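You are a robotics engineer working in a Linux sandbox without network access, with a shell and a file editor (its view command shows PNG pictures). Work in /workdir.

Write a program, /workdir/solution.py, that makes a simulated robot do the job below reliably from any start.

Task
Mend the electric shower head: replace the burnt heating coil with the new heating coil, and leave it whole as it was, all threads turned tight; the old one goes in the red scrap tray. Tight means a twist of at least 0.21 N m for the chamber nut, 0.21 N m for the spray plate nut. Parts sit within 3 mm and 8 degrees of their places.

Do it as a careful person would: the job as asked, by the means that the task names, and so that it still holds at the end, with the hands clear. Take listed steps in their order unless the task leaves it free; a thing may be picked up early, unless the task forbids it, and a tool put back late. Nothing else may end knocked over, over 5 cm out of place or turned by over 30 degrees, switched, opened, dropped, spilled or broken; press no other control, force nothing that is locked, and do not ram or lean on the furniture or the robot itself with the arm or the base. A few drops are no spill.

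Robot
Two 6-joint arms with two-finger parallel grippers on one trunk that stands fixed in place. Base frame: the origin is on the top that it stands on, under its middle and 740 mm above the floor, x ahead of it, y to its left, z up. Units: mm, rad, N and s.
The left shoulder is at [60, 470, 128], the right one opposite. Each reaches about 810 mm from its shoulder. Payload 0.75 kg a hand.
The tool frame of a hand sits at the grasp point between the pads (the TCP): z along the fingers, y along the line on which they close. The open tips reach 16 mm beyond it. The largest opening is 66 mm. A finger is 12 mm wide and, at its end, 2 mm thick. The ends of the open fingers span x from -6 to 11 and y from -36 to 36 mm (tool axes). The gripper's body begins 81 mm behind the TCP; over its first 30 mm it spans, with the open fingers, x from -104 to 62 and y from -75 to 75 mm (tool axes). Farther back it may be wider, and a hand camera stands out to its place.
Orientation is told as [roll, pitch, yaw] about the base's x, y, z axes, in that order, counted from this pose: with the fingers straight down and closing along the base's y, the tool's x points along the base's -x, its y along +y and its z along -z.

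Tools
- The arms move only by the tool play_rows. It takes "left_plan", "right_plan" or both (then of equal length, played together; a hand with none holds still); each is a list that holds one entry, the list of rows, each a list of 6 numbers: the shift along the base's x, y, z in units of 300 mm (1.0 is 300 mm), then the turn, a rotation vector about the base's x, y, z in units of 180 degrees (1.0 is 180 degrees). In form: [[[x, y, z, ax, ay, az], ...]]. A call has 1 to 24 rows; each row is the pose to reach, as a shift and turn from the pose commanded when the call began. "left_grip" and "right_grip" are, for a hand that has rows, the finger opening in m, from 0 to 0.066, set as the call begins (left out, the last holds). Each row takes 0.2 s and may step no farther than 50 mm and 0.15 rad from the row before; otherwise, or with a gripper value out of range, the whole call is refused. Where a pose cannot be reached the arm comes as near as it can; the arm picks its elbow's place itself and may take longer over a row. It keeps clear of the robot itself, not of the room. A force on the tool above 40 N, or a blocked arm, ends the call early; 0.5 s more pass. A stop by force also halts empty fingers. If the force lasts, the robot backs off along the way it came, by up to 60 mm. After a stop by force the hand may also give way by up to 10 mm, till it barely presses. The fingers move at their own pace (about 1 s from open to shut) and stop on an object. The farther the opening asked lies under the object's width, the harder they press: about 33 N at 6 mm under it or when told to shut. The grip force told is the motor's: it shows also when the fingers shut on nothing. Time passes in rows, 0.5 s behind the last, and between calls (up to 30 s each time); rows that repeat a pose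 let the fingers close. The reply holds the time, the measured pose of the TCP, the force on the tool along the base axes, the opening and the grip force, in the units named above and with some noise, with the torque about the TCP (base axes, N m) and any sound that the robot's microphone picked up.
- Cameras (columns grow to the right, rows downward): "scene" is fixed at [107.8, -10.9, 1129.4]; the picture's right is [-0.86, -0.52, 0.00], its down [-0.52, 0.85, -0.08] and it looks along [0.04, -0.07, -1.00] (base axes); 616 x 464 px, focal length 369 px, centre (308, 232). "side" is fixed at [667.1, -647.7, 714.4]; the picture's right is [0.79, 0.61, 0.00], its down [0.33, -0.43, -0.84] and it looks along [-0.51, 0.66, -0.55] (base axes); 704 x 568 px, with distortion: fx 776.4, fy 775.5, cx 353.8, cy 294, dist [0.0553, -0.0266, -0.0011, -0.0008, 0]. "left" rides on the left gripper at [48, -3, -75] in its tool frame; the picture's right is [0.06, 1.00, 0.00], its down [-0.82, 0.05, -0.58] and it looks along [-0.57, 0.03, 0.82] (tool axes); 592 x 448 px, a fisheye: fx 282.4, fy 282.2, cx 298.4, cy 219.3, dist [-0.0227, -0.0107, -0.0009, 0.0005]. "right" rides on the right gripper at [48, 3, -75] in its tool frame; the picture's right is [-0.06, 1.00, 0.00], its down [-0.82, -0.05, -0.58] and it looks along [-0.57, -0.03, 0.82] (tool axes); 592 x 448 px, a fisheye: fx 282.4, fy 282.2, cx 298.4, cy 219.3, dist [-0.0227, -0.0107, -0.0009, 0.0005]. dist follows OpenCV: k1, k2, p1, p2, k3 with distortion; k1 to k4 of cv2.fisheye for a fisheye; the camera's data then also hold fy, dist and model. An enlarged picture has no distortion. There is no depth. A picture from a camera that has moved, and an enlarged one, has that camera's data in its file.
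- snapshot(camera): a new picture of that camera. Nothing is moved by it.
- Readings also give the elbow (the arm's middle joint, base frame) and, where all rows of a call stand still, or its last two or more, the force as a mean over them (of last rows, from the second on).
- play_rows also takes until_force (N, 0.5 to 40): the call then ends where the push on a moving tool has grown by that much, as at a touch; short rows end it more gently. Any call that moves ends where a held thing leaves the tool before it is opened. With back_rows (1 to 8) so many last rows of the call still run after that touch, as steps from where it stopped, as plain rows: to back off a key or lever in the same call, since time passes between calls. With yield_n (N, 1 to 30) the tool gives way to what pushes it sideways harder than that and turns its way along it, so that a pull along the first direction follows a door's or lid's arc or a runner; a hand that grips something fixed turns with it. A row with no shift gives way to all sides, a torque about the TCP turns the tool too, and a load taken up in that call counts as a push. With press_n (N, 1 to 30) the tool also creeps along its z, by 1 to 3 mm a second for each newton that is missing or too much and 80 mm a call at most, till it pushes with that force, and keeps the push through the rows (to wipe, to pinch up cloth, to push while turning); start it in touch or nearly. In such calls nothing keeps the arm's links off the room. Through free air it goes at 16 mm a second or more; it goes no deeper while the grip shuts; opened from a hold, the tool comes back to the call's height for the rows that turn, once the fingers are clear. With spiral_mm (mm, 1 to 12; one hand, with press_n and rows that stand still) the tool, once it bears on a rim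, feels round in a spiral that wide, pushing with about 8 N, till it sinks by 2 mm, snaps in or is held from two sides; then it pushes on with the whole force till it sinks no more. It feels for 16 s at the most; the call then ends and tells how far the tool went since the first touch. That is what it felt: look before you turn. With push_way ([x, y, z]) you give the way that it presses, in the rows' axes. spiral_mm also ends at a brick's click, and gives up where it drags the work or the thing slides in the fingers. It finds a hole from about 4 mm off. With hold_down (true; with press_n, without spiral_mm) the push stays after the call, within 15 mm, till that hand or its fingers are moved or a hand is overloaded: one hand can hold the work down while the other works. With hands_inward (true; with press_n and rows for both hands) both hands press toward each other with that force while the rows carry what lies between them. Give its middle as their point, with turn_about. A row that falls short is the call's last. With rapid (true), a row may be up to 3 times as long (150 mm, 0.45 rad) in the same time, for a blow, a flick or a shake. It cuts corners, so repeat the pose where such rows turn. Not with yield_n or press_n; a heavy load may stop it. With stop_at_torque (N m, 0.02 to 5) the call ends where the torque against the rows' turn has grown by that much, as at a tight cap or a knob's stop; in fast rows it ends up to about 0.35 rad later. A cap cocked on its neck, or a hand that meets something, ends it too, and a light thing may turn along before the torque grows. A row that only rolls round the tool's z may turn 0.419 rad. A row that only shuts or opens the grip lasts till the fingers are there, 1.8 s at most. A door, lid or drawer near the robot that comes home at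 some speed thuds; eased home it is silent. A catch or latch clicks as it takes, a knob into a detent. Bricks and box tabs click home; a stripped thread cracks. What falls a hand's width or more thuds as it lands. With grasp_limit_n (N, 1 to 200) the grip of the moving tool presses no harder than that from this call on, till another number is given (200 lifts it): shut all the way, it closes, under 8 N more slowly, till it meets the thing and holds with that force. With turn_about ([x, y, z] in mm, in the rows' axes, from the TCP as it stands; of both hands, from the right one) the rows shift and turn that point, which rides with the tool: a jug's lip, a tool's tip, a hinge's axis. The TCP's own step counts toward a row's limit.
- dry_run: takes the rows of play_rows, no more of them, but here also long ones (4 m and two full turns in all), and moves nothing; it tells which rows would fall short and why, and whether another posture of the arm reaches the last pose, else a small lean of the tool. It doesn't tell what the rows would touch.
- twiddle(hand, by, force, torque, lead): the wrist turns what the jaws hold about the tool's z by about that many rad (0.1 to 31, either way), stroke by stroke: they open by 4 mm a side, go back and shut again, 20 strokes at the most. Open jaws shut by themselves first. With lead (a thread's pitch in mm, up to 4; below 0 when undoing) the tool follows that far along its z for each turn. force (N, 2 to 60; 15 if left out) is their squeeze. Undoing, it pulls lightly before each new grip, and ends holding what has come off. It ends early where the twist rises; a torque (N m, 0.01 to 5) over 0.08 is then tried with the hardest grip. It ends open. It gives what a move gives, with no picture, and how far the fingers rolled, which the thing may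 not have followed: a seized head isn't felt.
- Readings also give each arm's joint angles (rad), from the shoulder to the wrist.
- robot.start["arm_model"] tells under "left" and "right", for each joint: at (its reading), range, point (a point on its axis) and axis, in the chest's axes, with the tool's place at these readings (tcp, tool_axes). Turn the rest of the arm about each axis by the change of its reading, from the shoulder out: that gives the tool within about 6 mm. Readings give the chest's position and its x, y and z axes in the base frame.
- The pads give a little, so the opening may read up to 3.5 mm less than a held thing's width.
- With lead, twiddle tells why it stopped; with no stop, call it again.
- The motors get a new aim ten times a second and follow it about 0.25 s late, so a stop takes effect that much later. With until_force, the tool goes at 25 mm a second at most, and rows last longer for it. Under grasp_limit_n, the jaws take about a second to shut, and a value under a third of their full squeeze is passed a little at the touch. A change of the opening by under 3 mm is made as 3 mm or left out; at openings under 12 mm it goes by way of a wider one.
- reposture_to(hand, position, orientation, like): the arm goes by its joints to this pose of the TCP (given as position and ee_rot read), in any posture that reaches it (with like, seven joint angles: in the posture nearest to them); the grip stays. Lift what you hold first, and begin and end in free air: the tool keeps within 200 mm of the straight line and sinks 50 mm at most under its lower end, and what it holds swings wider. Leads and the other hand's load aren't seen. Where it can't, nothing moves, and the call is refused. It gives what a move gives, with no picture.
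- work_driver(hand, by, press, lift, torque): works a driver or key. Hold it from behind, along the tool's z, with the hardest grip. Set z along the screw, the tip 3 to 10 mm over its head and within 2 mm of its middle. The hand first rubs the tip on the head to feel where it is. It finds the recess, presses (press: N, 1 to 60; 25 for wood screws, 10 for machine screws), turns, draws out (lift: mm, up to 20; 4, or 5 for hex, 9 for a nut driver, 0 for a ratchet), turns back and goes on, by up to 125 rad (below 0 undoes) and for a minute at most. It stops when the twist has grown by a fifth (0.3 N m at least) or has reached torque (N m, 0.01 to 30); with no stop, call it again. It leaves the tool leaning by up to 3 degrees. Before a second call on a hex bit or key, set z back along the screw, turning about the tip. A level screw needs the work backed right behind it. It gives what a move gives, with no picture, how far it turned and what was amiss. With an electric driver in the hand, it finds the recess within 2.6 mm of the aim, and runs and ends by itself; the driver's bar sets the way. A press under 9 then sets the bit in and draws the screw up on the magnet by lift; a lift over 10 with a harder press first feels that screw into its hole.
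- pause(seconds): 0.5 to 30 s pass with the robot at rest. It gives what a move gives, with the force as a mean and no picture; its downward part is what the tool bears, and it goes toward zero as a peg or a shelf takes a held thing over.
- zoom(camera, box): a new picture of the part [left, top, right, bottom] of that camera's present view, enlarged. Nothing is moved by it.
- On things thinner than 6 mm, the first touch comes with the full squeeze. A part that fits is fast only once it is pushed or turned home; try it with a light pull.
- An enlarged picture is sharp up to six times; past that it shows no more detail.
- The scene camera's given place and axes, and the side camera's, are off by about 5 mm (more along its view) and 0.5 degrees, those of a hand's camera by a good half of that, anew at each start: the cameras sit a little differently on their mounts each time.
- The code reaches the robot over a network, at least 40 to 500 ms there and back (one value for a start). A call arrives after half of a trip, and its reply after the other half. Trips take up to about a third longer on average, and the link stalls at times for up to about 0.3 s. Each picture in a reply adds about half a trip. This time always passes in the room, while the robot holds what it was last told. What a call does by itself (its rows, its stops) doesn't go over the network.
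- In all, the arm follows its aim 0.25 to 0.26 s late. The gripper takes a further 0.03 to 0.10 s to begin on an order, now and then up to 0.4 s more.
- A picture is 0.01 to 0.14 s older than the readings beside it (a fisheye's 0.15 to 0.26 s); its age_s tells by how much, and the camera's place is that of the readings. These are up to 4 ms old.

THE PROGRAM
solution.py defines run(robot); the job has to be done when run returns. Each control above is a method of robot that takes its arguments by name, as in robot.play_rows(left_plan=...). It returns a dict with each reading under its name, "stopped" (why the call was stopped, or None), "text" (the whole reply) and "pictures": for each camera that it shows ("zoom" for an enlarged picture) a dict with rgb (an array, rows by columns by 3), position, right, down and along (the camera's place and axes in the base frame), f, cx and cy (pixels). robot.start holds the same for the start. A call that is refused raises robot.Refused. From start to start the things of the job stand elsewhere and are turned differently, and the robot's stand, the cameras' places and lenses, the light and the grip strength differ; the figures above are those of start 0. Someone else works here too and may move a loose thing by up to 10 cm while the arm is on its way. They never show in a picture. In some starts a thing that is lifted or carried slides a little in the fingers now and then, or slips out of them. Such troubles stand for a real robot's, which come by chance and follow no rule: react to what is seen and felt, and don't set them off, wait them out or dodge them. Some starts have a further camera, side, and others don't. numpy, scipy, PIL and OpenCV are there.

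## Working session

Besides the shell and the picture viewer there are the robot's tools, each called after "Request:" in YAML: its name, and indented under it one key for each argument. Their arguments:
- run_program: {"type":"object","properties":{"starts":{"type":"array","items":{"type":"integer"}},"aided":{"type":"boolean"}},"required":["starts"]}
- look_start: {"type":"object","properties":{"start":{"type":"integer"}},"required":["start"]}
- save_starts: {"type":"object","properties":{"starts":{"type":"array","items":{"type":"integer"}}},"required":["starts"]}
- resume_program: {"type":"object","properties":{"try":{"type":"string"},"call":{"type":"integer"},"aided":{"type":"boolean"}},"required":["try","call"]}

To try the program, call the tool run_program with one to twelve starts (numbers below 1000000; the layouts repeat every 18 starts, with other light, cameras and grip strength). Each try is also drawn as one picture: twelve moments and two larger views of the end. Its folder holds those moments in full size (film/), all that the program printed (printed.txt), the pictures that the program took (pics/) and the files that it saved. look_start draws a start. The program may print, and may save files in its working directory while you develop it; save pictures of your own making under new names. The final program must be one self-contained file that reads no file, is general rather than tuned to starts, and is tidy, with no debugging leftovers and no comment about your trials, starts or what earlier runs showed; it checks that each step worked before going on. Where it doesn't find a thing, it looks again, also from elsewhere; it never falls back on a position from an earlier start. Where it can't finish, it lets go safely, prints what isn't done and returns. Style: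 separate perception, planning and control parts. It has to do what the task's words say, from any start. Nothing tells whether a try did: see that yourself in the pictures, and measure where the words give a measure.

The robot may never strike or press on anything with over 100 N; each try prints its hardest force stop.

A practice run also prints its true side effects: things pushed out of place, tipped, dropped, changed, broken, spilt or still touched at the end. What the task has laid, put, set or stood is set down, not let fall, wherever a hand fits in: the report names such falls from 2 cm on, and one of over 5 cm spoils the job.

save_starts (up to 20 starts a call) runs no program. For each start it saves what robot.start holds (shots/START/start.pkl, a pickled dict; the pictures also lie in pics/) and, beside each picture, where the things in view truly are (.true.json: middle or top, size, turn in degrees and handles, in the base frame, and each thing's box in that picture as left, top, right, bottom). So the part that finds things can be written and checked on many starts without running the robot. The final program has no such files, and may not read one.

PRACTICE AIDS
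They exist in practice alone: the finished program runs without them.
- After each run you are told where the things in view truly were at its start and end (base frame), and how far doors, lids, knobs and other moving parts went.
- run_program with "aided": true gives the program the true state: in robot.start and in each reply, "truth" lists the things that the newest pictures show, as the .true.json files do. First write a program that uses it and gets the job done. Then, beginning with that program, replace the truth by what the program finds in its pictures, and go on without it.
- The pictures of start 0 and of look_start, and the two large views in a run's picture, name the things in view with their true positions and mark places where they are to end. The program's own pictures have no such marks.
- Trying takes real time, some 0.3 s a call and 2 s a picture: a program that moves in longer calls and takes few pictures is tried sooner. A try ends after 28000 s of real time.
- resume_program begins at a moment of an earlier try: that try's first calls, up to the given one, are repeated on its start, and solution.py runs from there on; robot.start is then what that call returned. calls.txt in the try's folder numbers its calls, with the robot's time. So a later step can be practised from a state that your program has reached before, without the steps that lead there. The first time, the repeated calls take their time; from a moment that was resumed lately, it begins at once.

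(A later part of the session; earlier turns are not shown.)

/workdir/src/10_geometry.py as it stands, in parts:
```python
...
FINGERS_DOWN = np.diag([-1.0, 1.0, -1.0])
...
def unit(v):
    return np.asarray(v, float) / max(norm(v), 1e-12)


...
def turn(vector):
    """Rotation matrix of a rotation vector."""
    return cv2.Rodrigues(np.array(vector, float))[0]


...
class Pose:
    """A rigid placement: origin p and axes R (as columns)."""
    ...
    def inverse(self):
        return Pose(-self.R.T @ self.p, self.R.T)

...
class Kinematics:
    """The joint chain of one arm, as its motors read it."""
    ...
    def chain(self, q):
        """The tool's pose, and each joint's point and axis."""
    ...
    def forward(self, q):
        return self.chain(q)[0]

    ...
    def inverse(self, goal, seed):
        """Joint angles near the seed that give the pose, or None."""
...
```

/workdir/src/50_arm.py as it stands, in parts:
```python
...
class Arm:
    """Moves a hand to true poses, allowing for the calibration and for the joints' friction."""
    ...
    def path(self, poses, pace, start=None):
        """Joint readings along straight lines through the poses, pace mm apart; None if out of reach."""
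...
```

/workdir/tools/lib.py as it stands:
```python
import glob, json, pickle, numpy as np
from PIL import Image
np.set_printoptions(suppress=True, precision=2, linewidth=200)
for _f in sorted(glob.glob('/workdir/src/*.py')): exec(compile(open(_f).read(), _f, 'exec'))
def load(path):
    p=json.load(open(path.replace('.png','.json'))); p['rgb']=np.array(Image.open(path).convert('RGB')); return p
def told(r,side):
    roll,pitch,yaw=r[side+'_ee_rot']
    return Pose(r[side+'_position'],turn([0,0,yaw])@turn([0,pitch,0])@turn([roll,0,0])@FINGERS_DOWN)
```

```bash
cd /workdir && cut -c1-260 runs/009_start2/trace.txt
```

```text
[25 35s] width 28.8 [-0.46 -0.16 29.72]
[25 35s] [134.67   6.71 134.84] w 28.8 F [ 0.11 -1.31  5.38] T [0.31 0.16 0.06] q6 -0.769 lean 0.77 [  1.87  -7.54  11.89   0.33 -11.18  -2.82]
[26 37s] bear [134.67   6.7  134.76] w 28.8 F [-0.32 -4.74 27.17] T [0.03 0.05 0.06] q6 -0.769 lean 0.80 [-1.19  0.04  0.21  2.88 -0.31 -0.61] [  0.68 -42.29 -19.8    3.21 -11.49  -3.42]
[27 37s] [134.66   6.7  134.67] w 28.8 F [ 0.9 -5.5 27.1] T [ 0.17  0.12 -0.13] q6 -0.762 lean 0.76 lag 25.7
[28 38s] [134.67   6.69 134.57] w 28.8 F [ 0.1 -5.8 26.9] T [ 0.2   0.1  -0.14] q6 -0.732 lean 0.80 lag 25.9
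[29 39s] [134.77   6.7  134.57] w 28.8 F [ 1.1 -4.4 26.8] T [ 0.17  0.12 -0.11] q6 -0.698 lean 0.67 lag 22.2
[30 40s] [134.77   6.7  134.46] w 28.8 F [-0.2  1.7 24.4] T [-0.02  0.11 -0.11] q6 -0.663 lean 0.72 lag 16.8
[31 41s] [134.77   6.7  134.46] w 28.8 F [-0.4  3.1 22.9] T [-0.19  0.06 -0.13] q6 -0.637 lean 0.75 lag 21.4
[32 41s] [134.87   6.7  134.45] w 28.8 F [-0.3  2.9 21.4] T [-0.24  0.05 -0.11] q6 -0.600 lean 0.80 lag 14.1
[33 42s] [134.86   6.7  134.47] w 28.8 F [-1.3  3.2 22.9] T [-0.19  0.07 -0.14] q6 -0.569 lean 0.69 lag 13.6
[34 43s] [134.86   6.7  134.37] w 28.8 F [ 0.7 -2.4 24.6] T [-0.08  0.08 -0.09] q6 -0.542 lean 0.74 lag 15.6
[35 45s] [135.18   6.63 134.41] w 28.8 F [ 1.6 -4.6 26. ] T [0.13 0.2  0.01] q6 -0.032 lean 0.79 lag 5.9
[36 46s] unbear [135.38   6.74 134.49] w 28.8 F [-0.3  -1.39  0.48] T [ 0.12 -0.04 -0.01] q6 -0.026 lean 0.83 [  1.85   1.17  -0.66  -7.68   0.56 742.74] [  3.72   4.29  11.05  -7.35 -10.61  -0.08]
[38 48s] [135.35  10.88 135.16] w 28.8 F [-2.  11.7 -2.8] T [-0.21  0.06 -0.04] q6 2.594 lean 1.18 ([135.0, 9.0, 124.0], 116.0, 0, [117.0, 131.0], 0) ([135.0, 10.0, 103.0], -70.0, 0, [90.0, 117.0], 0)
[39 50s] open [135.78   9.2  135.65] w 41.9 F [-0.91  7.63 -1.65] T [-0.22  0.03 -0.02] q6 2.599 lean 0.86
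[41 53s] [134.33   7.99 135.46] w 41.9 F [-2.4  8.1 -1. ] T [-0.04 -0.03  0.  ] q6 -2.605 lean 1.08 ([135.0, 10.0, 123.0], 116.0, 0, [116.0, 130.0], 0) ([135.0, 10.0, 103.0], -70.0, 0, [90.0, 116.0], 0)
[41 53s] face (array([134.81,   9.72, 105.02]), array([0.  , 0.01, 1.  ]))
[41 53s] == stash stroke
[45 57s] [135.58   7.38 137.25] w 28.4 F [ 1.  -4.8 10.1] T [ 0.37  0.25 -0.02] q6 -0.007 lean 0.19 ([136.0, 7.0, 125.0], -95.0, 2, [117.0, 132.0], 0) ([135.0, 7.0, 104.0], -70.0, 2, [89.0, 119.0], 0)
[47 60s] [133.51   8.28 137.12] w 28.4 F [-1.5  6.4  0.3] T [-0.01 -0.11 -0.02] q6 2.592 lean 0.74 ([134.0, 9.0, 125.0], 54.0, 1, [118.0, 132.0], 0) ([134.0, 9.0, 103.0], -66.0, 1, [90.0, 117.0], 0)
[48 61s] open [136.89   8.52 136.63] w 42.4 F [-0.99  6.61 -1.22] T [-0.16  0.07 -0.03] q6 2.599 lean 0.63
[50 64s] [134.42   9.12 134.42] w 42.4 F [-1.2  7.7 -2.8] T [-0.16  0.03 -0.01] q6 -2.606 lean 1.15 ([133.0, 8.0, 124.0], 56.0, 0, [117.0, 131.0], 0) ([133.0, 8.0, 103.0], -67.0, 0, [90.0, 116.0], 0)
[50 64s] face (array([132.77,   8.06, 105.34]), array([-0.  ,  0.01,  1.  ]))
[50 64s] == stash stroke
[54 68s] [134.97   7.55 135.19] w 27.4 F [0.3 1.6 0.2] T [-0.1   0.2  -0.04] q6 -0.006 lean 0.21 ([135.0, 8.0, 125.0], -155.0, 1, [118.0, 132.0], 0) ([134.0, 8.0, 103.0], -64.0, 1, [90.0, 117.0], 0)
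[56 71s] [134.17   8.7  135.42] w 27.4 F [-2.   9.2  0.2] T [-0.35 -0.03 -0.04] q6 2.596 lean 1.00 ([134.0, 9.0, 125.0], -7.0, 0, [118.0, 132.0], 0) ([134.0, 8.0, 103.0], -63.0, 0, [90.0, 116.0], 0)
[57 72s] open [135.39   8.49 135.08] w 41.4 F [-1.34  9.28 -2.7 ] T [-0.19 -0.1   0.  ] q6 2.594 lean 0.89
[59 75s] [134.63   8.97 133.15] w 41.4 F [-0.2  6.6 -2.5] T [-0.19 -0.06  0.  ] q6 -2.604 lean 1.21 ([134.0, 9.0, 125.0], -7.0, 0, [118.0, 132.0], 0) ([134.0, 8.0, 103.0], -63.0, 0, [90.0, 116.0], 0)
[59 75s] face (array([133.61,   8.45, 105.2 ]), array([0.  , 0.01, 1.  ]))
[59 75s] == stash stroke
[63 79s] [134.04   7.3  133.58] w 28.1 F [ 0.4 -5.3  3.1] T [ 0.18  0.43 -0.01] q6 -0.003 lean 0.18 ([134.0, 8.0, 126.0], 141.0, 1, [119.0, 133.0], 0) ([134.0, 7.0, 103.0], -63.0, 1, [90.0, 117.0], 0)
[65 81s] [134.     9.24 134.08] w 28.1 F [-1.6  6.9  0.3] T [-0.08  0.05 -0.05] q6 2.592 lean 1.08 ([134.0, 10.0, 126.0], -72.0, 0, [119.0, 133.0], 0) ([134.0, 9.0, 103.0], -61.0, 0, [90.0, 116.0], 0)
[66 83s] open [134.49   9.1  135.36] w 42.1 F [-1.5   9.26 -2.8 ] T [-0.27  0.08 -0.03] q6 2.597 lean 1.03
[68 86s] [134.39   9.13 132.6 ] w 42.1 F [-1.8  6.4 -3.2] T [-0.22 -0.06  0.01] q6 -2.606 lean 1.23 ([134.0, 10.0, 126.0], -72.0, 0, [119.0, 133.0], 0) ([134.0, 9.0, 103.0], -61.0, 0, [90.0, 116.0], 0)
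[68 86s] face (array([133.66,   9.82, 105.27]), array([0.  , 0.01, 1.  ]))
[68 86s] == stash stroke
[72 90s] [134.67   7.81 134.65] w 28.8 F [-0.8  4.8 -0.1] T [-0.09  0.13 -0.03] q6 -0.011 lean 0.18 ([134.0, 7.0, 127.0], 76.0, 1, [120.0, 135.0], 0) ([134.0, 7.0, 104.0], -61.0, 1, [89.0, 118.0], 0)
```

```bash
cd /workdir && cat > /tmp/k.py <<'E'
import sys; sys.path.insert(0,'/workdir/tools')
from lib import *
np.set_printoptions(precision=1,formatter={'float':lambda x:'%6.1f'%x})
def go(runs):
    L=pickle.load(open(f'runs/{runs[0][0]}/log.pkl','rb')); st=L['start']
    K=Kinematics(st['arm_model']['left'],np.array(st['chest position']))
    cmd=told(st,'left'); q0=np.array(st['left_joint angles'])[K.JOINTS]; print(st['left_ee_rot'],st['left_position'])
    qp=K.inverse(cmd,q0); ap=qp-Arm.SAG
    cmd=Pose(K.forward(ap).p,FINGERS_DOWN); ap=K.inverse(cmd,ap)
    log=[]
    for r,upto in runs: log+=[x for x in pickle.load(open(f'runs/{r}/log.pkl','rb'))['log'] if x[0]<=upto]
    for n,name,kw,r in log:
        if name not in('play_rows','snapshot','zoom'): break
        if name!='play_rows': continue
        if 'press_n' in kw: break
        row=np.array(kw['left_plan'][0][-1]); cmd=Pose(cmd.p+row[:3]*300,turn(row[3:]*np.pi)@cmd.R)
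        qs=np.array(r['left_joint angles'])[K.JOINTS]
        q=K.inverse(told(r,'left'),qs); a=K.inverse(cmd,qs)
        print('%3d'%n,len(kw['left_plan'][0]),'da',np.clip((a-ap)*1000,-999,999),'dq',np.clip((q-qp)*1000,-999,999),'q-a',(q-a)*1000); qp,ap=q,a
go([('007_start2',23),('009_start2',56)])
go([('006_start2',52)])
E
python3 /tmp/k.py
```

```text
[-0.002, 0.012, 0.0] [300.7, 470.4, 324.8]
  1 21 da [ 999.0  657.9 -319.5   -5.3 -343.6    1.0] dq [ 999.0  649.9 -299.7   -4.1 -355.2    2.6] q-a [  -0.9   -2.8   30.2    3.3  -15.2    1.8]
  3 9 da [  14.5   81.9  -97.6  -33.6   -3.6  808.0] dq [   9.0   89.4 -105.2  -30.8   -0.2  796.9] q-a [  -6.4    4.7   22.6    6.2  -11.8   -9.3]
  5 16 da [   3.4  -22.0   12.2   18.1   -7.7 -999.0] dq [   6.9    1.0   -3.4   10.9    3.1 -999.0] q-a [  -2.8   27.7    6.9   -1.0   -1.0    1.0]
  7 9 da [   6.6 -212.4  345.5  -26.6 -441.9  814.2] dq [   3.5 -205.6  332.3  -16.6 -431.6  802.4] q-a [  -5.9   34.5   -6.2    8.9    9.2  -10.8]
  9 6 da [  -3.3  300.1 -451.7   13.7  659.6   -3.4] dq [  -0.9  263.2 -415.9    5.5  638.4    6.3] q-a [  -3.5   -2.4   29.5    0.8  -11.9   -1.2]
 11 5 da [-126.4  -73.9  119.7  300.7 -215.3 -134.8] dq [-121.6  -41.6   98.7  294.4 -209.8 -133.1] q-a [   1.4   29.9    8.6   -5.5   -6.4    0.6]
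 13 6 da [ 212.0    9.5  -18.0 -504.9    6.8  208.6] dq [ 207.0  -11.7  -20.3 -490.0    7.4  201.1] q-a [  -3.6    8.7    6.3    9.4   -5.7   -6.9]
 15 9 da [ -94.6   -5.2   38.5  215.8  -57.3 -881.2] dq [ -88.0   -7.3   48.0  202.1  -57.0 -871.4] q-a [   2.9    6.5   15.9   -4.2   -5.3    3.0]
 16 3 da [   5.8   -0.4   22.7  -11.7  -11.9   -2.6] dq [   0.7    0.2   13.3   -0.6   -8.7   -5.0] q-a [  -2.1    7.2    6.4    6.9   -2.1    0.6]
 17 3 da [   3.0  -22.3  -19.8   -7.9    8.4    5.2] dq [  -0.2    1.2  -19.3  -10.0   14.2    3.8] q-a [  -5.4   30.6    6.8    4.8    3.7   -0.8]
 18 3 da [   3.2   -2.2   25.6    7.8  -17.3   -4.5] dq [   6.5   -1.3   21.8    1.3  -21.9    0.2] q-a [  -2.0   31.5    3.0   -1.7   -0.9    4.0]
 19 3 da [  -5.7   -0.3  -20.0    0.8   12.3   -1.4] dq [   0.2   -0.3   -6.3    0.8    8.6   -2.1] q-a [   3.9   31.5   16.6   -1.7   -4.6    3.3]
 20 3 da [  -0.0   -0.0   -0.0  -14.9    1.3   -0.2] dq [  -1.1    0.3   -2.3   -8.5    2.1   -0.7] q-a [   2.8   31.9   14.3    4.7   -3.8    2.8]
 21 3 da [   0.0   -0.0   -0.0    9.2    2.2    0.1] dq [  -0.5    0.2   -8.7    2.2   10.6   -1.1] q-a [   2.3   32.0    5.6   -2.4    4.6    1.6]
 23 5 da [  -3.8   29.5   89.7    6.2  -96.2    4.2] dq [  -1.4   -0.1   92.8    5.0 -103.9    5.1] q-a [   4.6    2.4    8.7   -3.5   -3.1    2.4]
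 24 1 da [   0.0   -0.0    0.0    0.0   -0.0    0.0] dq [  -0.1   -0.5    3.6    2.1   -6.7   -2.2] q-a [   4.5    1.9   12.2   -1.4   -9.8    0.2]
 25 2 da [   0.0    0.0    0.0    0.0    0.0    0.0] dq [   0.0    0.0    0.0    0.0    0.0    0.0] q-a [   4.5    1.9   12.2   -1.4   -9.8    0.2]
 26 6 da [   0.0   33.8   33.1   -0.2   -0.2    0.1] dq [  -1.2    0.0    0.2    2.9   -0.3   -0.6] q-a [   3.3  -31.9  -20.7    1.6   -9.8   -0.5]
 27 1 da [   0.1   -0.0    0.1   -0.3   -0.1   30.2] dq [  -0.2    0.7   -0.8    0.5    1.0    7.7] q-a [   3.0  -31.2  -21.5    2.5   -8.7  -23.0]
 28 1 da [   0.1   -0.0    0.0   -0.3   -0.0   30.2] dq [  -0.2   -0.4    0.9    0.4   -1.1   29.8] q-a [   2.6  -31.5  -20.7    3.2   -9.8  -23.4]
 29 1 da [   0.1   -0.0    0.0   -0.3   -0.0   30.2] dq [   0.5    1.3   -2.1   -1.7    2.5   33.7] q-a [   3.0  -30.2  -22.8    1.9   -7.2  -19.9]
 30 1 da [   0.1   -0.0    0.0   -0.3   -0.0   30.2] dq [   0.2   -0.7    1.5   -0.6   -1.9   35.4] q-a [   3.1  -30.9  -21.3    1.6   -9.0  -14.6]
 31 1 da [   0.1   -0.0    0.0   -0.3   -0.0   30.2] dq [  -0.5   -0.1    0.2    1.2   -0.2   25.3] q-a [   2.4  -31.0  -21.1    3.2   -9.3  -19.5]
 32 1 da [   0.1    0.0   -0.0   -0.3    0.0   30.2] dq [   0.1   -0.7    1.2   -0.8   -1.5   37.4] q-a [   2.4  -31.7  -20.0    2.7  -10.8  -12.4]
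 33 1 da [   0.1    0.0   -0.0   -0.3    0.0   30.2] dq [  -0.3    1.5   -2.4    0.7    3.0   30.5] q-a [   2.0  -30.2  -22.4    3.8   -7.8  -12.1]
 34 1 da [   0.1    0.0   -0.0   -0.3    0.0   30.2] dq [  -0.1   -0.5    1.2    0.2   -1.5   28.0] q-a [   1.8  -30.8  -21.1    4.4   -9.4  -14.3]
 35 5 da [   2.2    1.3   -2.0   -5.2    2.6  503.0] dq [   3.0    0.3   -0.6   -8.4    0.2  509.7] q-a [   2.5  -31.9  -19.7    1.2  -11.8   -7.6]
 36 6 da [   0.0  -44.3  -33.3   -0.1    0.4    0.0] dq [   0.5   -0.2    0.0   -2.2    0.3    5.8] q-a [   3.0   12.2   13.6   -1.0  -11.9   -1.8]
 37 7 da [  -3.0   14.8  -24.0    7.5   29.5  999.0] dq [  -4.3    7.7  -14.0    5.4   35.8  999.0] q-a [   1.7    5.1   23.6   -3.1   -5.5   -9.0]
 39 1 da [  -0.0    0.0   -0.0   -0.0    0.0   -0.0] dq [  -0.1    2.5   -6.0    1.2   -0.0   10.7] q-a [   1.6    7.6   17.5   -1.8   -5.5    1.7]
 40 13 da [  -4.0   -4.9    7.7    9.6   -9.6 -999.0] dq [  -3.7    1.3   -0.6   12.0   -3.4 -999.0] q-a [   2.0   13.8    9.3    0.6    0.7    5.9]
 42 1 da [   0.0    0.0    0.0    0.0   -0.0    0.0] dq [  -1.8    0.5   -1.4   -2.1    3.3   -2.5] q-a [   0.2   14.3    7.9   -1.5    4.0    3.4]
 43 2 da [  -0.0    0.0   -0.0   -0.0    0.0    0.0] dq [   0.2    0.2   -0.7    0.0    0.4   -1.8] q-a [   0.4   14.5    7.2   -1.5    4.4    1.6]
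 44 7 da [   7.1   -9.8   16.1  -17.3  -19.6  999.0] dq [   5.4  -10.2   11.5  -10.0  -17.0  999.0] q-a [  -1.3   14.1    2.6    5.8    7.0   -9.9]
 46 7 da [  -3.1   14.7  -23.8    7.7   29.2  999.0] dq [   5.4    8.5  -12.8   -1.9   17.8  999.0] q-a [   7.2    7.9   13.5   -3.8   -4.5   -6.6]
 48 1 da [  -0.0    0.0   -0.0   -0.0    0.0   -0.0] dq [  -7.2   -0.6    1.3    1.0   -2.1    8.7] q-a [  -0.0    7.3   14.8   -2.9   -6.5    2.2]
 49 13 da [  -4.0   -4.9    7.7    9.6   -9.6 -999.0] dq [  -1.8   -0.7   10.0   10.7   -7.7 -999.0] q-a [   2.2   11.4   17.1   -1.7   -4.6    6.7]
 51 1 da [   0.0    0.0   -0.0   -0.0    0.0    0.0] dq [   2.1    1.7   -3.4   -0.3    2.9   -6.9] q-a [   4.4   13.1   13.8   -2.0   -1.7   -0.2]
 52 2 da [  -0.0   -0.0    0.0    0.0   -0.0   -0.0] dq [   0.0   -0.0    0.0   -0.0   -0.0    0.0] q-a [   4.4   13.1   13.8   -2.0   -1.7   -0.2]
 53 7 da [   7.1   -9.8   16.1  -17.3  -19.6  999.0] dq [   2.1   -8.5   11.3   -7.5  -15.7  999.0] q-a [  -0.7   14.4    9.0    7.7    2.2   -9.3]
 55 7 da [  -3.1   14.7  -23.8    7.7   29.2  999.0] dq [   2.3   10.5  -17.1   -3.2   20.7  999.0] q-a [   4.7   10.3   15.7   -3.2   -6.3   -6.0]
[-0.002, 0.012, 0.0] [300.7, 470.4, 324.8]
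  1 19 da [ 999.0  478.8 -183.0   -5.3 -301.8    1.0] dq [ 999.0  473.9 -175.2   -4.1 -301.7    3.2] q-a [  -3.2    0.2   18.2    3.3   -3.5    2.4]
  4 4 da [   0.8  175.4 -135.2    7.0  -50.1    2.4] dq [  -1.5  174.0 -126.0    2.0  -42.9   -2.5] q-a [  -5.6   -1.2   27.4   -1.7    3.7   -2.5]
  6 9 da [  20.2   84.4  -97.5  -48.2  -11.2  809.7] dq [  23.6   89.4 -102.0  -43.0  -24.0  809.1] q-a [  -2.2    3.8   22.9    3.5   -9.1   -3.1]
  8 16 da [ -12.4  -14.4   -4.3   32.8   20.4 -999.0] dq [  -9.2   -0.1  -19.6   29.6   32.5 -999.0] q-a [   1.0   18.2    7.5    0.3    3.0    6.2]
 10 9 da [  13.5 -210.9  357.3  -33.2 -457.9  812.9] dq [  10.4 -201.1  357.1  -32.0 -465.1  804.1] q-a [  -2.1   27.9    7.4    1.5   -4.2   -2.6]
 12 6 da [   5.1  299.4 -466.5    7.0  674.8    4.1] dq [   2.9  275.8 -451.3    6.3  669.3    3.7] q-a [  -4.3    4.4   22.5    0.8   -9.8   -2.9]
 14 5 da [-129.0  -89.8  145.5  299.8 -230.7 -134.0] dq [-122.2  -59.8  123.9  289.6 -221.3 -127.7] q-a [   2.5   34.5    0.9   -9.4   -0.4    3.5]
 16 6 da [ 208.3    2.7    3.8 -494.0   -5.0  211.4] dq [ 203.2  -21.1   10.2 -477.7  -12.9  206.5] q-a [  -2.6   10.7    7.3    6.9   -8.4   -1.4]
 18 8 da [ -90.5 -603.2  467.8  203.9 -101.1  -81.6] dq [ -89.6 -601.7  470.2  198.0  -98.6  -83.1] q-a [  -1.7   12.2    9.8    1.1   -5.9   -2.8]
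 21 6 da [-285.3  -45.6  255.0   -7.1    1.7    2.9] dq [-281.8  -48.2  244.0   -7.3    8.7    4.9] q-a [   1.8    9.6   -1.2    0.9    1.1   -0.9]
 24 7 da [ 535.5 -124.5  -38.6    9.1  150.1    2.1] dq [ 526.6 -123.9  -20.5   11.4  148.9   -4.6] q-a [  -7.1   10.2   16.8    3.3   -0.2   -7.6]
 27 11 da [-247.3  787.5 -700.4  -11.1  -64.0   -6.4] dq [-240.4  785.8 -696.3  -12.4  -75.2   -3.9] q-a [  -0.2    8.5   20.9    2.0  -11.3   -5.1]
 28 3 da [  -0.6  -30.0   -5.2    8.9    8.2    0.1] dq [  -0.6   -1.5   -8.3    9.1   11.5    1.6] q-a [  -0.2   37.1   17.9    2.2   -8.0   -3.6]
 29 3 da [  -0.0  -13.7   18.7   -8.7   -9.2   -4.2] dq [   0.5  -15.6    2.1   -5.5   -0.3    1.7] q-a [   0.3   35.2    1.3    5.4    0.9    2.4]
 30 3 da [  -0.1   23.0    3.3    7.3   -4.0   -3.6] dq [  -0.5   -0.3    6.5    3.1  -10.6   -9.3] q-a [  -0.1   11.8    4.5    1.2   -5.7   -3.3]
 31 3 da [  -0.0   -0.0   -0.1   -7.8    5.9   -0.2] dq [  -0.5   -1.0    3.0   -6.9    0.1   -2.1] q-a [  -0.6   10.8    7.5    2.2  -11.4   -5.2]
 32 3 da [   0.0    0.0    0.1   10.1   -9.3    0.2] dq [   0.0   -0.1    0.7    4.0   -0.7   -0.2] q-a [  -0.6   10.7    8.2   -3.9   -2.9   -5.6]
 33 3 da [   0.0    0.0    0.0    1.8   -1.6    0.0] dq [   0.7    0.7   -0.9    2.0    0.1    0.6] q-a [   0.1   11.5    7.3   -3.7   -1.2   -5.0]
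 35 4 da [   1.9    5.4   61.0   -7.7  -57.8    7.3] dq [  -0.7    3.6   49.8    0.6  -57.2    8.1] q-a [  -2.5    9.7   -4.0    4.6   -0.6   -4.3]
 36 3 da [  -0.0    2.3    4.1   -1.6   -0.0   -4.6] dq [   0.7    4.4    9.0   -0.7   -2.3    0.9] q-a [  -1.8   11.8    0.9    5.5   -2.9    1.2]
 37 3 da [  -2.8  -23.0  -21.0   -1.0    8.2   -2.1] dq [  -0.8   -0.8  -10.7   -4.1    7.6   -0.6] q-a [   0.3   34.1   11.2    2.4   -3.6    2.7]
 38 3 da [  -0.0   -1.5   20.1    8.2  -10.2   -1.4] dq [  -0.2   -0.2    4.9    2.0   -5.9   -1.2] q-a [   0.1   35.4   -4.0   -3.8    0.8    2.9]
 39 3 da [   0.0   -0.0   -0.1    1.7    9.0    0.0] dq [  -0.5   -2.3    5.4    2.2    1.7   -0.8] q-a [  -0.5   33.1    1.5   -3.3   -6.6    2.0]
 40 3 da [  -0.0    0.0    0.1    1.0  -14.2   -0.0] dq [   0.2   -0.4    0.1   -0.1   -2.6    0.3] q-a [  -0.3   32.7    1.5   -4.4    5.0    2.3]
 41 3 da [  -0.0    0.0    0.0   -0.0   -4.0   -0.0] dq [   0.3    0.6   -2.2    0.0    1.7    0.2] q-a [   0.0   33.2   -0.7   -4.4   10.6    2.5]
 43 4 da [   4.1   29.4   59.5   -7.5  -66.2    3.5] dq [   0.6   -2.3   70.4   -0.6  -81.2   -2.8] q-a [  -3.5    1.6   10.2    2.5   -4.4   -3.7]
 44 3 da [  -0.0   12.4  -25.3   -0.0   19.7    2.9] dq [   0.2   14.1  -12.7    0.3   11.7    1.7] q-a [  -3.3    3.2   22.8    2.9  -12.4   -4.9]
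 45 3 da [   0.0  -23.3   -4.8   -0.8    4.5    1.1] dq [   2.0   -0.4   -8.7   -4.0   12.4    4.3] q-a [  -1.3   26.1   18.8   -0.3   -4.5   -1.7]
 46 3 da [  -0.0    0.0    0.0   -4.1   -6.1   -0.1] dq [  -0.3    0.0   -2.4   -0.0    0.3   -2.3] q-a [  -1.6   26.1   16.4    3.7    1.9   -3.9]
 47 3 da [  -4.0   -1.5   19.7   10.0   -8.5   -4.8] dq [  -0.1   -0.2    6.5    1.7  -15.4    0.1] q-a [   2.3   27.4    3.3   -4.5   -5.0    1.0]
 48 3 da [  -0.0   -0.0   -0.1   -9.9   12.0   -0.1] dq [   0.0   -0.1    1.0   -1.8    7.1    0.1] q-a [   2.4   27.4    4.4    3.6   -9.9    1.3]
 50 1 da [   0.0    0.0   -0.0   -0.0    0.0    0.0] dq [   0.0   -1.9    3.0   -3.0   -1.1   -1.4] q-a [   2.4   25.5    7.4    0.6  -11.0   -0.1]
 51 2 da [  -0.0   -0.0    0.0    0.0   -0.0   -0.0] dq [   0.4    0.4   -0.5   -1.0    1.2   -0.5] q-a [   2.8   25.9    6.9   -0.4   -9.8   -0.6]
```

```bash
cd /workdir && python3 - <<'E'
import pickle,numpy as np
for i in range(18):
    s=pickle.load(open(f'shots/{i}/start.pkl','rb'))
    print(i,s['left_position'],s['left_ee_rot'],s['right_position'],s['right_ee_rot'],s['chest position'])
E
```

```text
0 [248.4, 374.2, 342.8] [0.007, 0.009, -0.004] [300.8, -469.4, 325.1] [0.0, 0.012, -0.002] [0.0, 0.0, 128.0]
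1 [371.6, 318.3, 260.4] [0.007, 0.011, -0.002] [348.7, -57.7, 257.8] [-0.014, 0.01, 0.003] [0.2, -0.1, 127.9]
2 [300.7, 470.4, 324.8] [-0.002, 0.012, 0.0] [246.4, -337.7, 373.5] [-0.005, 0.012, 0.002] [0.0, -0.1, 128.1]
3 [288.8, 302.1, 310.7] [0.007, 0.01, -0.002] [300.5, -469.4, 325.0] [0.002, 0.012, 0.004] [0.0, -0.1, 128.0]
4 [309.9, 169.3, 260.0] [0.012, 0.009, -0.003] [335.3, -108.0, 258.8] [-0.012, 0.011, 0.005] [0.1, -0.1, 128.0]
5 [300.5, 470.5, 325.1] [-0.002, 0.01, 0.0] [344.4, -465.8, 338.9] [-0.002, 0.012, 0.0] [-0.2, -0.0, 128.0]
6 [300.5, 470.3, 324.9] [-0.002, 0.011, -0.002] [296.0, -446.2, 330.8] [-0.004, 0.01, 0.0] [0.1, 0.0, 127.9]
7 [264.9, 379.5, 327.1] [0.007, 0.009, 0.0] [300.8, -470.0, 325.5] [-0.002, 0.011, 0.003] [-0.0, 0.0, 127.9]
8 [324.3, 139.2, 259.4] [0.012, 0.009, -0.004] [274.2, -90.2, 295.5] [-0.012, 0.005, 0.004] [0.1, -0.0, 127.9]
9 [397.2, 470.3, 302.3] [-0.002, 0.014, 0.0] [357.3, -387.9, 307.8] [-0.005, 0.012, 0.0] [-0.0, -0.1, 127.9]
10 [300.1, 470.0, 325.1] [0.002, 0.011, 0.0] [309.3, -341.7, 353.2] [-0.007, 0.012, 0.0] [0.1, 0.1, 128.1]
11 [266.5, 111.7, 286.8] [0.012, 0.007, -0.005] [329.6, -125.0, 258.6] [-0.014, 0.01, 0.005] [-0.2, 0.2, 127.9]
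12 [348.2, 56.1, 258.2] [0.014, 0.009, -0.005] [272.7, -225.2, 325.4] [-0.01, 0.009, 0.003] [0.1, 0.1, 128.0]
13 [304.7, 322.9, 260.8] [0.003, 0.011, -0.002] [301.0, -470.5, 325.1] [-0.002, 0.011, -0.002] [0.1, 0.2, 127.8]
14 [324.0, 427.8, 316.3] [0.004, 0.014, 0.0] [300.9, -470.1, 325.0] [-0.002, 0.012, 0.0] [0.0, -0.1, 127.9]
15 [279.4, 73.0, 292.1] [0.014, 0.007, -0.005] [304.2, -179.0, 259.6] [-0.01, 0.009, 0.006] [-0.1, -0.1, 128.1]
16 [396.2, 470.4, 254.4] [-0.002, 0.015, 0.0] [393.3, -368.2, 260.4] [-0.003, 0.014, 0.002] [0.1, 0.0, 127.8]
17 [298.4, 293.7, 351.3] [0.009, 0.01, -0.002] [300.7, -470.0, 325.3] [-0.002, 0.012, 0.003] [0.0, -0.0, 127.9]
```

```bash
cd /workdir && cat > /tmp/k.py <<'E'
import sys; sys.path.insert(0,'/workdir/tools')
from lib import *
np.set_printoptions(precision=1,formatter={'float':lambda x:'%6.1f'%x})
rows=[]
for run in sorted(glob.glob('runs/00[2-7]_*')):
    try: L=pickle.load(open(f'{run}/log.pkl','rb'))
    except Exception as e: print(run,e); continue
    if not isinstance(L,dict): print(run,type(L)); continue
    st=L['start']
    for side in ('left','right'):
        K=Kinematics(st['arm_model'][side],np.array(st['chest position']))
        cmd=told(st,side); q0=np.array(st[side+'_joint angles'])[K.JOINTS]
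        qp=K.inverse(cmd,q0); ap=qp-Arm.SAG
        cmd=Pose(K.forward(ap).p,FINGERS_DOWN); ap=K.inverse(cmd,ap)
        for e in L['log']:
            n,name,kw,r=e[-4:] if len(e)>=4 else (0,*e)
            if name in('snapshot','zoom','dry_run'): continue
            if name!='play_rows' or 'press_n' in kw or r['stopped'] or 'out of reach' in r['text']: break
            if side+'_plan' not in kw: continue
            qs=np.array(r[side+'_joint angles'])[K.JOINTS]
            P=[Pose(cmd.p+np.array(row[:3])*300,turn(np.array(row[3:])*np.pi)@cmd.R) for row in kw[side+'_plan'][0]]
            cmd=P[-1]; a=K.inverse(cmd,qs); q=K.inverse(told(r,side),qs)
            if a is None or q is None: break
            prev=K.inverse(P[-4],qs) if len(P)>=4 else ap
            if prev is None: break
            _,pts,_=K.chain(q); tcp=K.forward(q).p; h=unit((pts[4]-pts[1])*[1,1,0])
            lev=[np.dot(pts[2]-pts[1],h),np.dot(pts[4]-pts[2],h),np.dot(tcp-pts[4],h)]
            rows.append((run[5:]+side[0],np.sign(a-prev)*(np.abs(a-prev)>0.025)*(np.abs(q-qp)>0.015),(q-a)*1000,lev)); qp,ap=q,a
print(len(rows))
for j in range(6):
    R=[r for r in rows if r[1][j]]
    s=np.array([r[1][j] for r in R]); y=np.array([r[2][j] for r in R]); l=np.array([r[3] for r in R])/100
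    for nm,A in (('const',np.c_[s*0+1,s]),('lev',np.c_[s*0+1,s,l[:,0],l[:,1],s*l[:,0],s*l[:,1]])):
        c=np.linalg.lstsq(A,y,rcond=None)[0]; print(j,nm,len(R),c,'res %.1f'%np.std(A@c-y))
    if j in(1,2):
        for run in sorted({r[0] for r in R}):
            m=np.array([r[0]==run for r in R]); print('   ',run,m.sum(),'up',(A@c-y)[m&(s>0)].mean().round(1),'down',(A@c-y)[m&(s<0)].mean().round(1),l[m].mean(0))
E
python3 /tmp/k.py 2>&1 | grep -v Warn
```

```text
runs/002_start2 [Errno 2] No such file or directory: 'runs/002_start2/log.pkl'
runs/003_start2 [Errno 2] No such file or directory: 'runs/003_start2/log.pkl'
Traceback (most recent call last):
  File "/tmp/k.py", line 16, in <module>
    n,name,kw,r=e[-4:] if len(e)>=4 else (0,*e)
                ~^^^^^
KeyError: slice(-4, None, None)
```

```bash
cd /workdir && python3 -c "
import pickle
L=pickle.load(open('runs/005_start5/log.pkl','rb')); e=L['log'][3]; print({k:(type(v)) for k,v in e.items()})"; cat exp/base.py | head -24
```

```text
{'kind': <class 'str'>, 'side': <class 'str'>, 'cp': <class 'numpy.ndarray'>, 'cR': <class 'numpy.ndarray'>, 'r': <class 'dict'>, 'kw': <class 'dict'>}
import numpy as np, time, pickle
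from scipy.spatial.transform import Rotation as Ro
R0=np.diag([-1.,1,-1])
LOG=[]
def rot(rpy): return Ro.from_euler('xyz',rpy).as_matrix()@R0
class Arm:
    def __init__(s,robot,side):
        s.robot=robot; s.side=side; s.take(robot.start); s.cp=s.p.copy(); s.cR=s.R.copy()
    def take(s,r):
        s.r=r
        s.p=np.array(r[s.side+'_position']); s.R=rot(r[s.side+'_ee_rot']); s.q=np.array(r[s.side+'_joint angles'])
        s.F=np.array(r.get(s.side+'_mean force',r[s.side+'_force'])); s.w=r[s.side+'_width']
    def log(s,kind,r,**kw):
        LOG.append(dict(kind=kind,side=s.side,cp=s.cp.copy(),cR=s.cR.copy(),r={k:v for k,v in r.items() if k!='pictures'},**kw))
    def cmd(s,p=None,R=None,step=25,astep=0.12,hold=0,grip=None,**kw):
        p=s.cp if p is None else np.array(p,float); R=s.cR if R is None else R
        while True:
            d=p-s.cp; w=Ro.from_matrix(R@s.cR.T).as_rotvec()
            n=max(1,int(np.ceil(max(np.linalg.norm(d)/step,np.linalg.norm(w)/astep)-1e-6)))
            m=min(n,24-hold)
            rows=[[*(d*(i+1)/n/300),*(w*(i+1)/n/np.pi)] for i in range(m)]
            if m==n: rows+=[rows[-1]]*hold
            a={s.side+'_plan':[[list(map(float,x)) for x in rows]]}
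            if grip is not None: a[s.side+'_grip']=grip/1000
```

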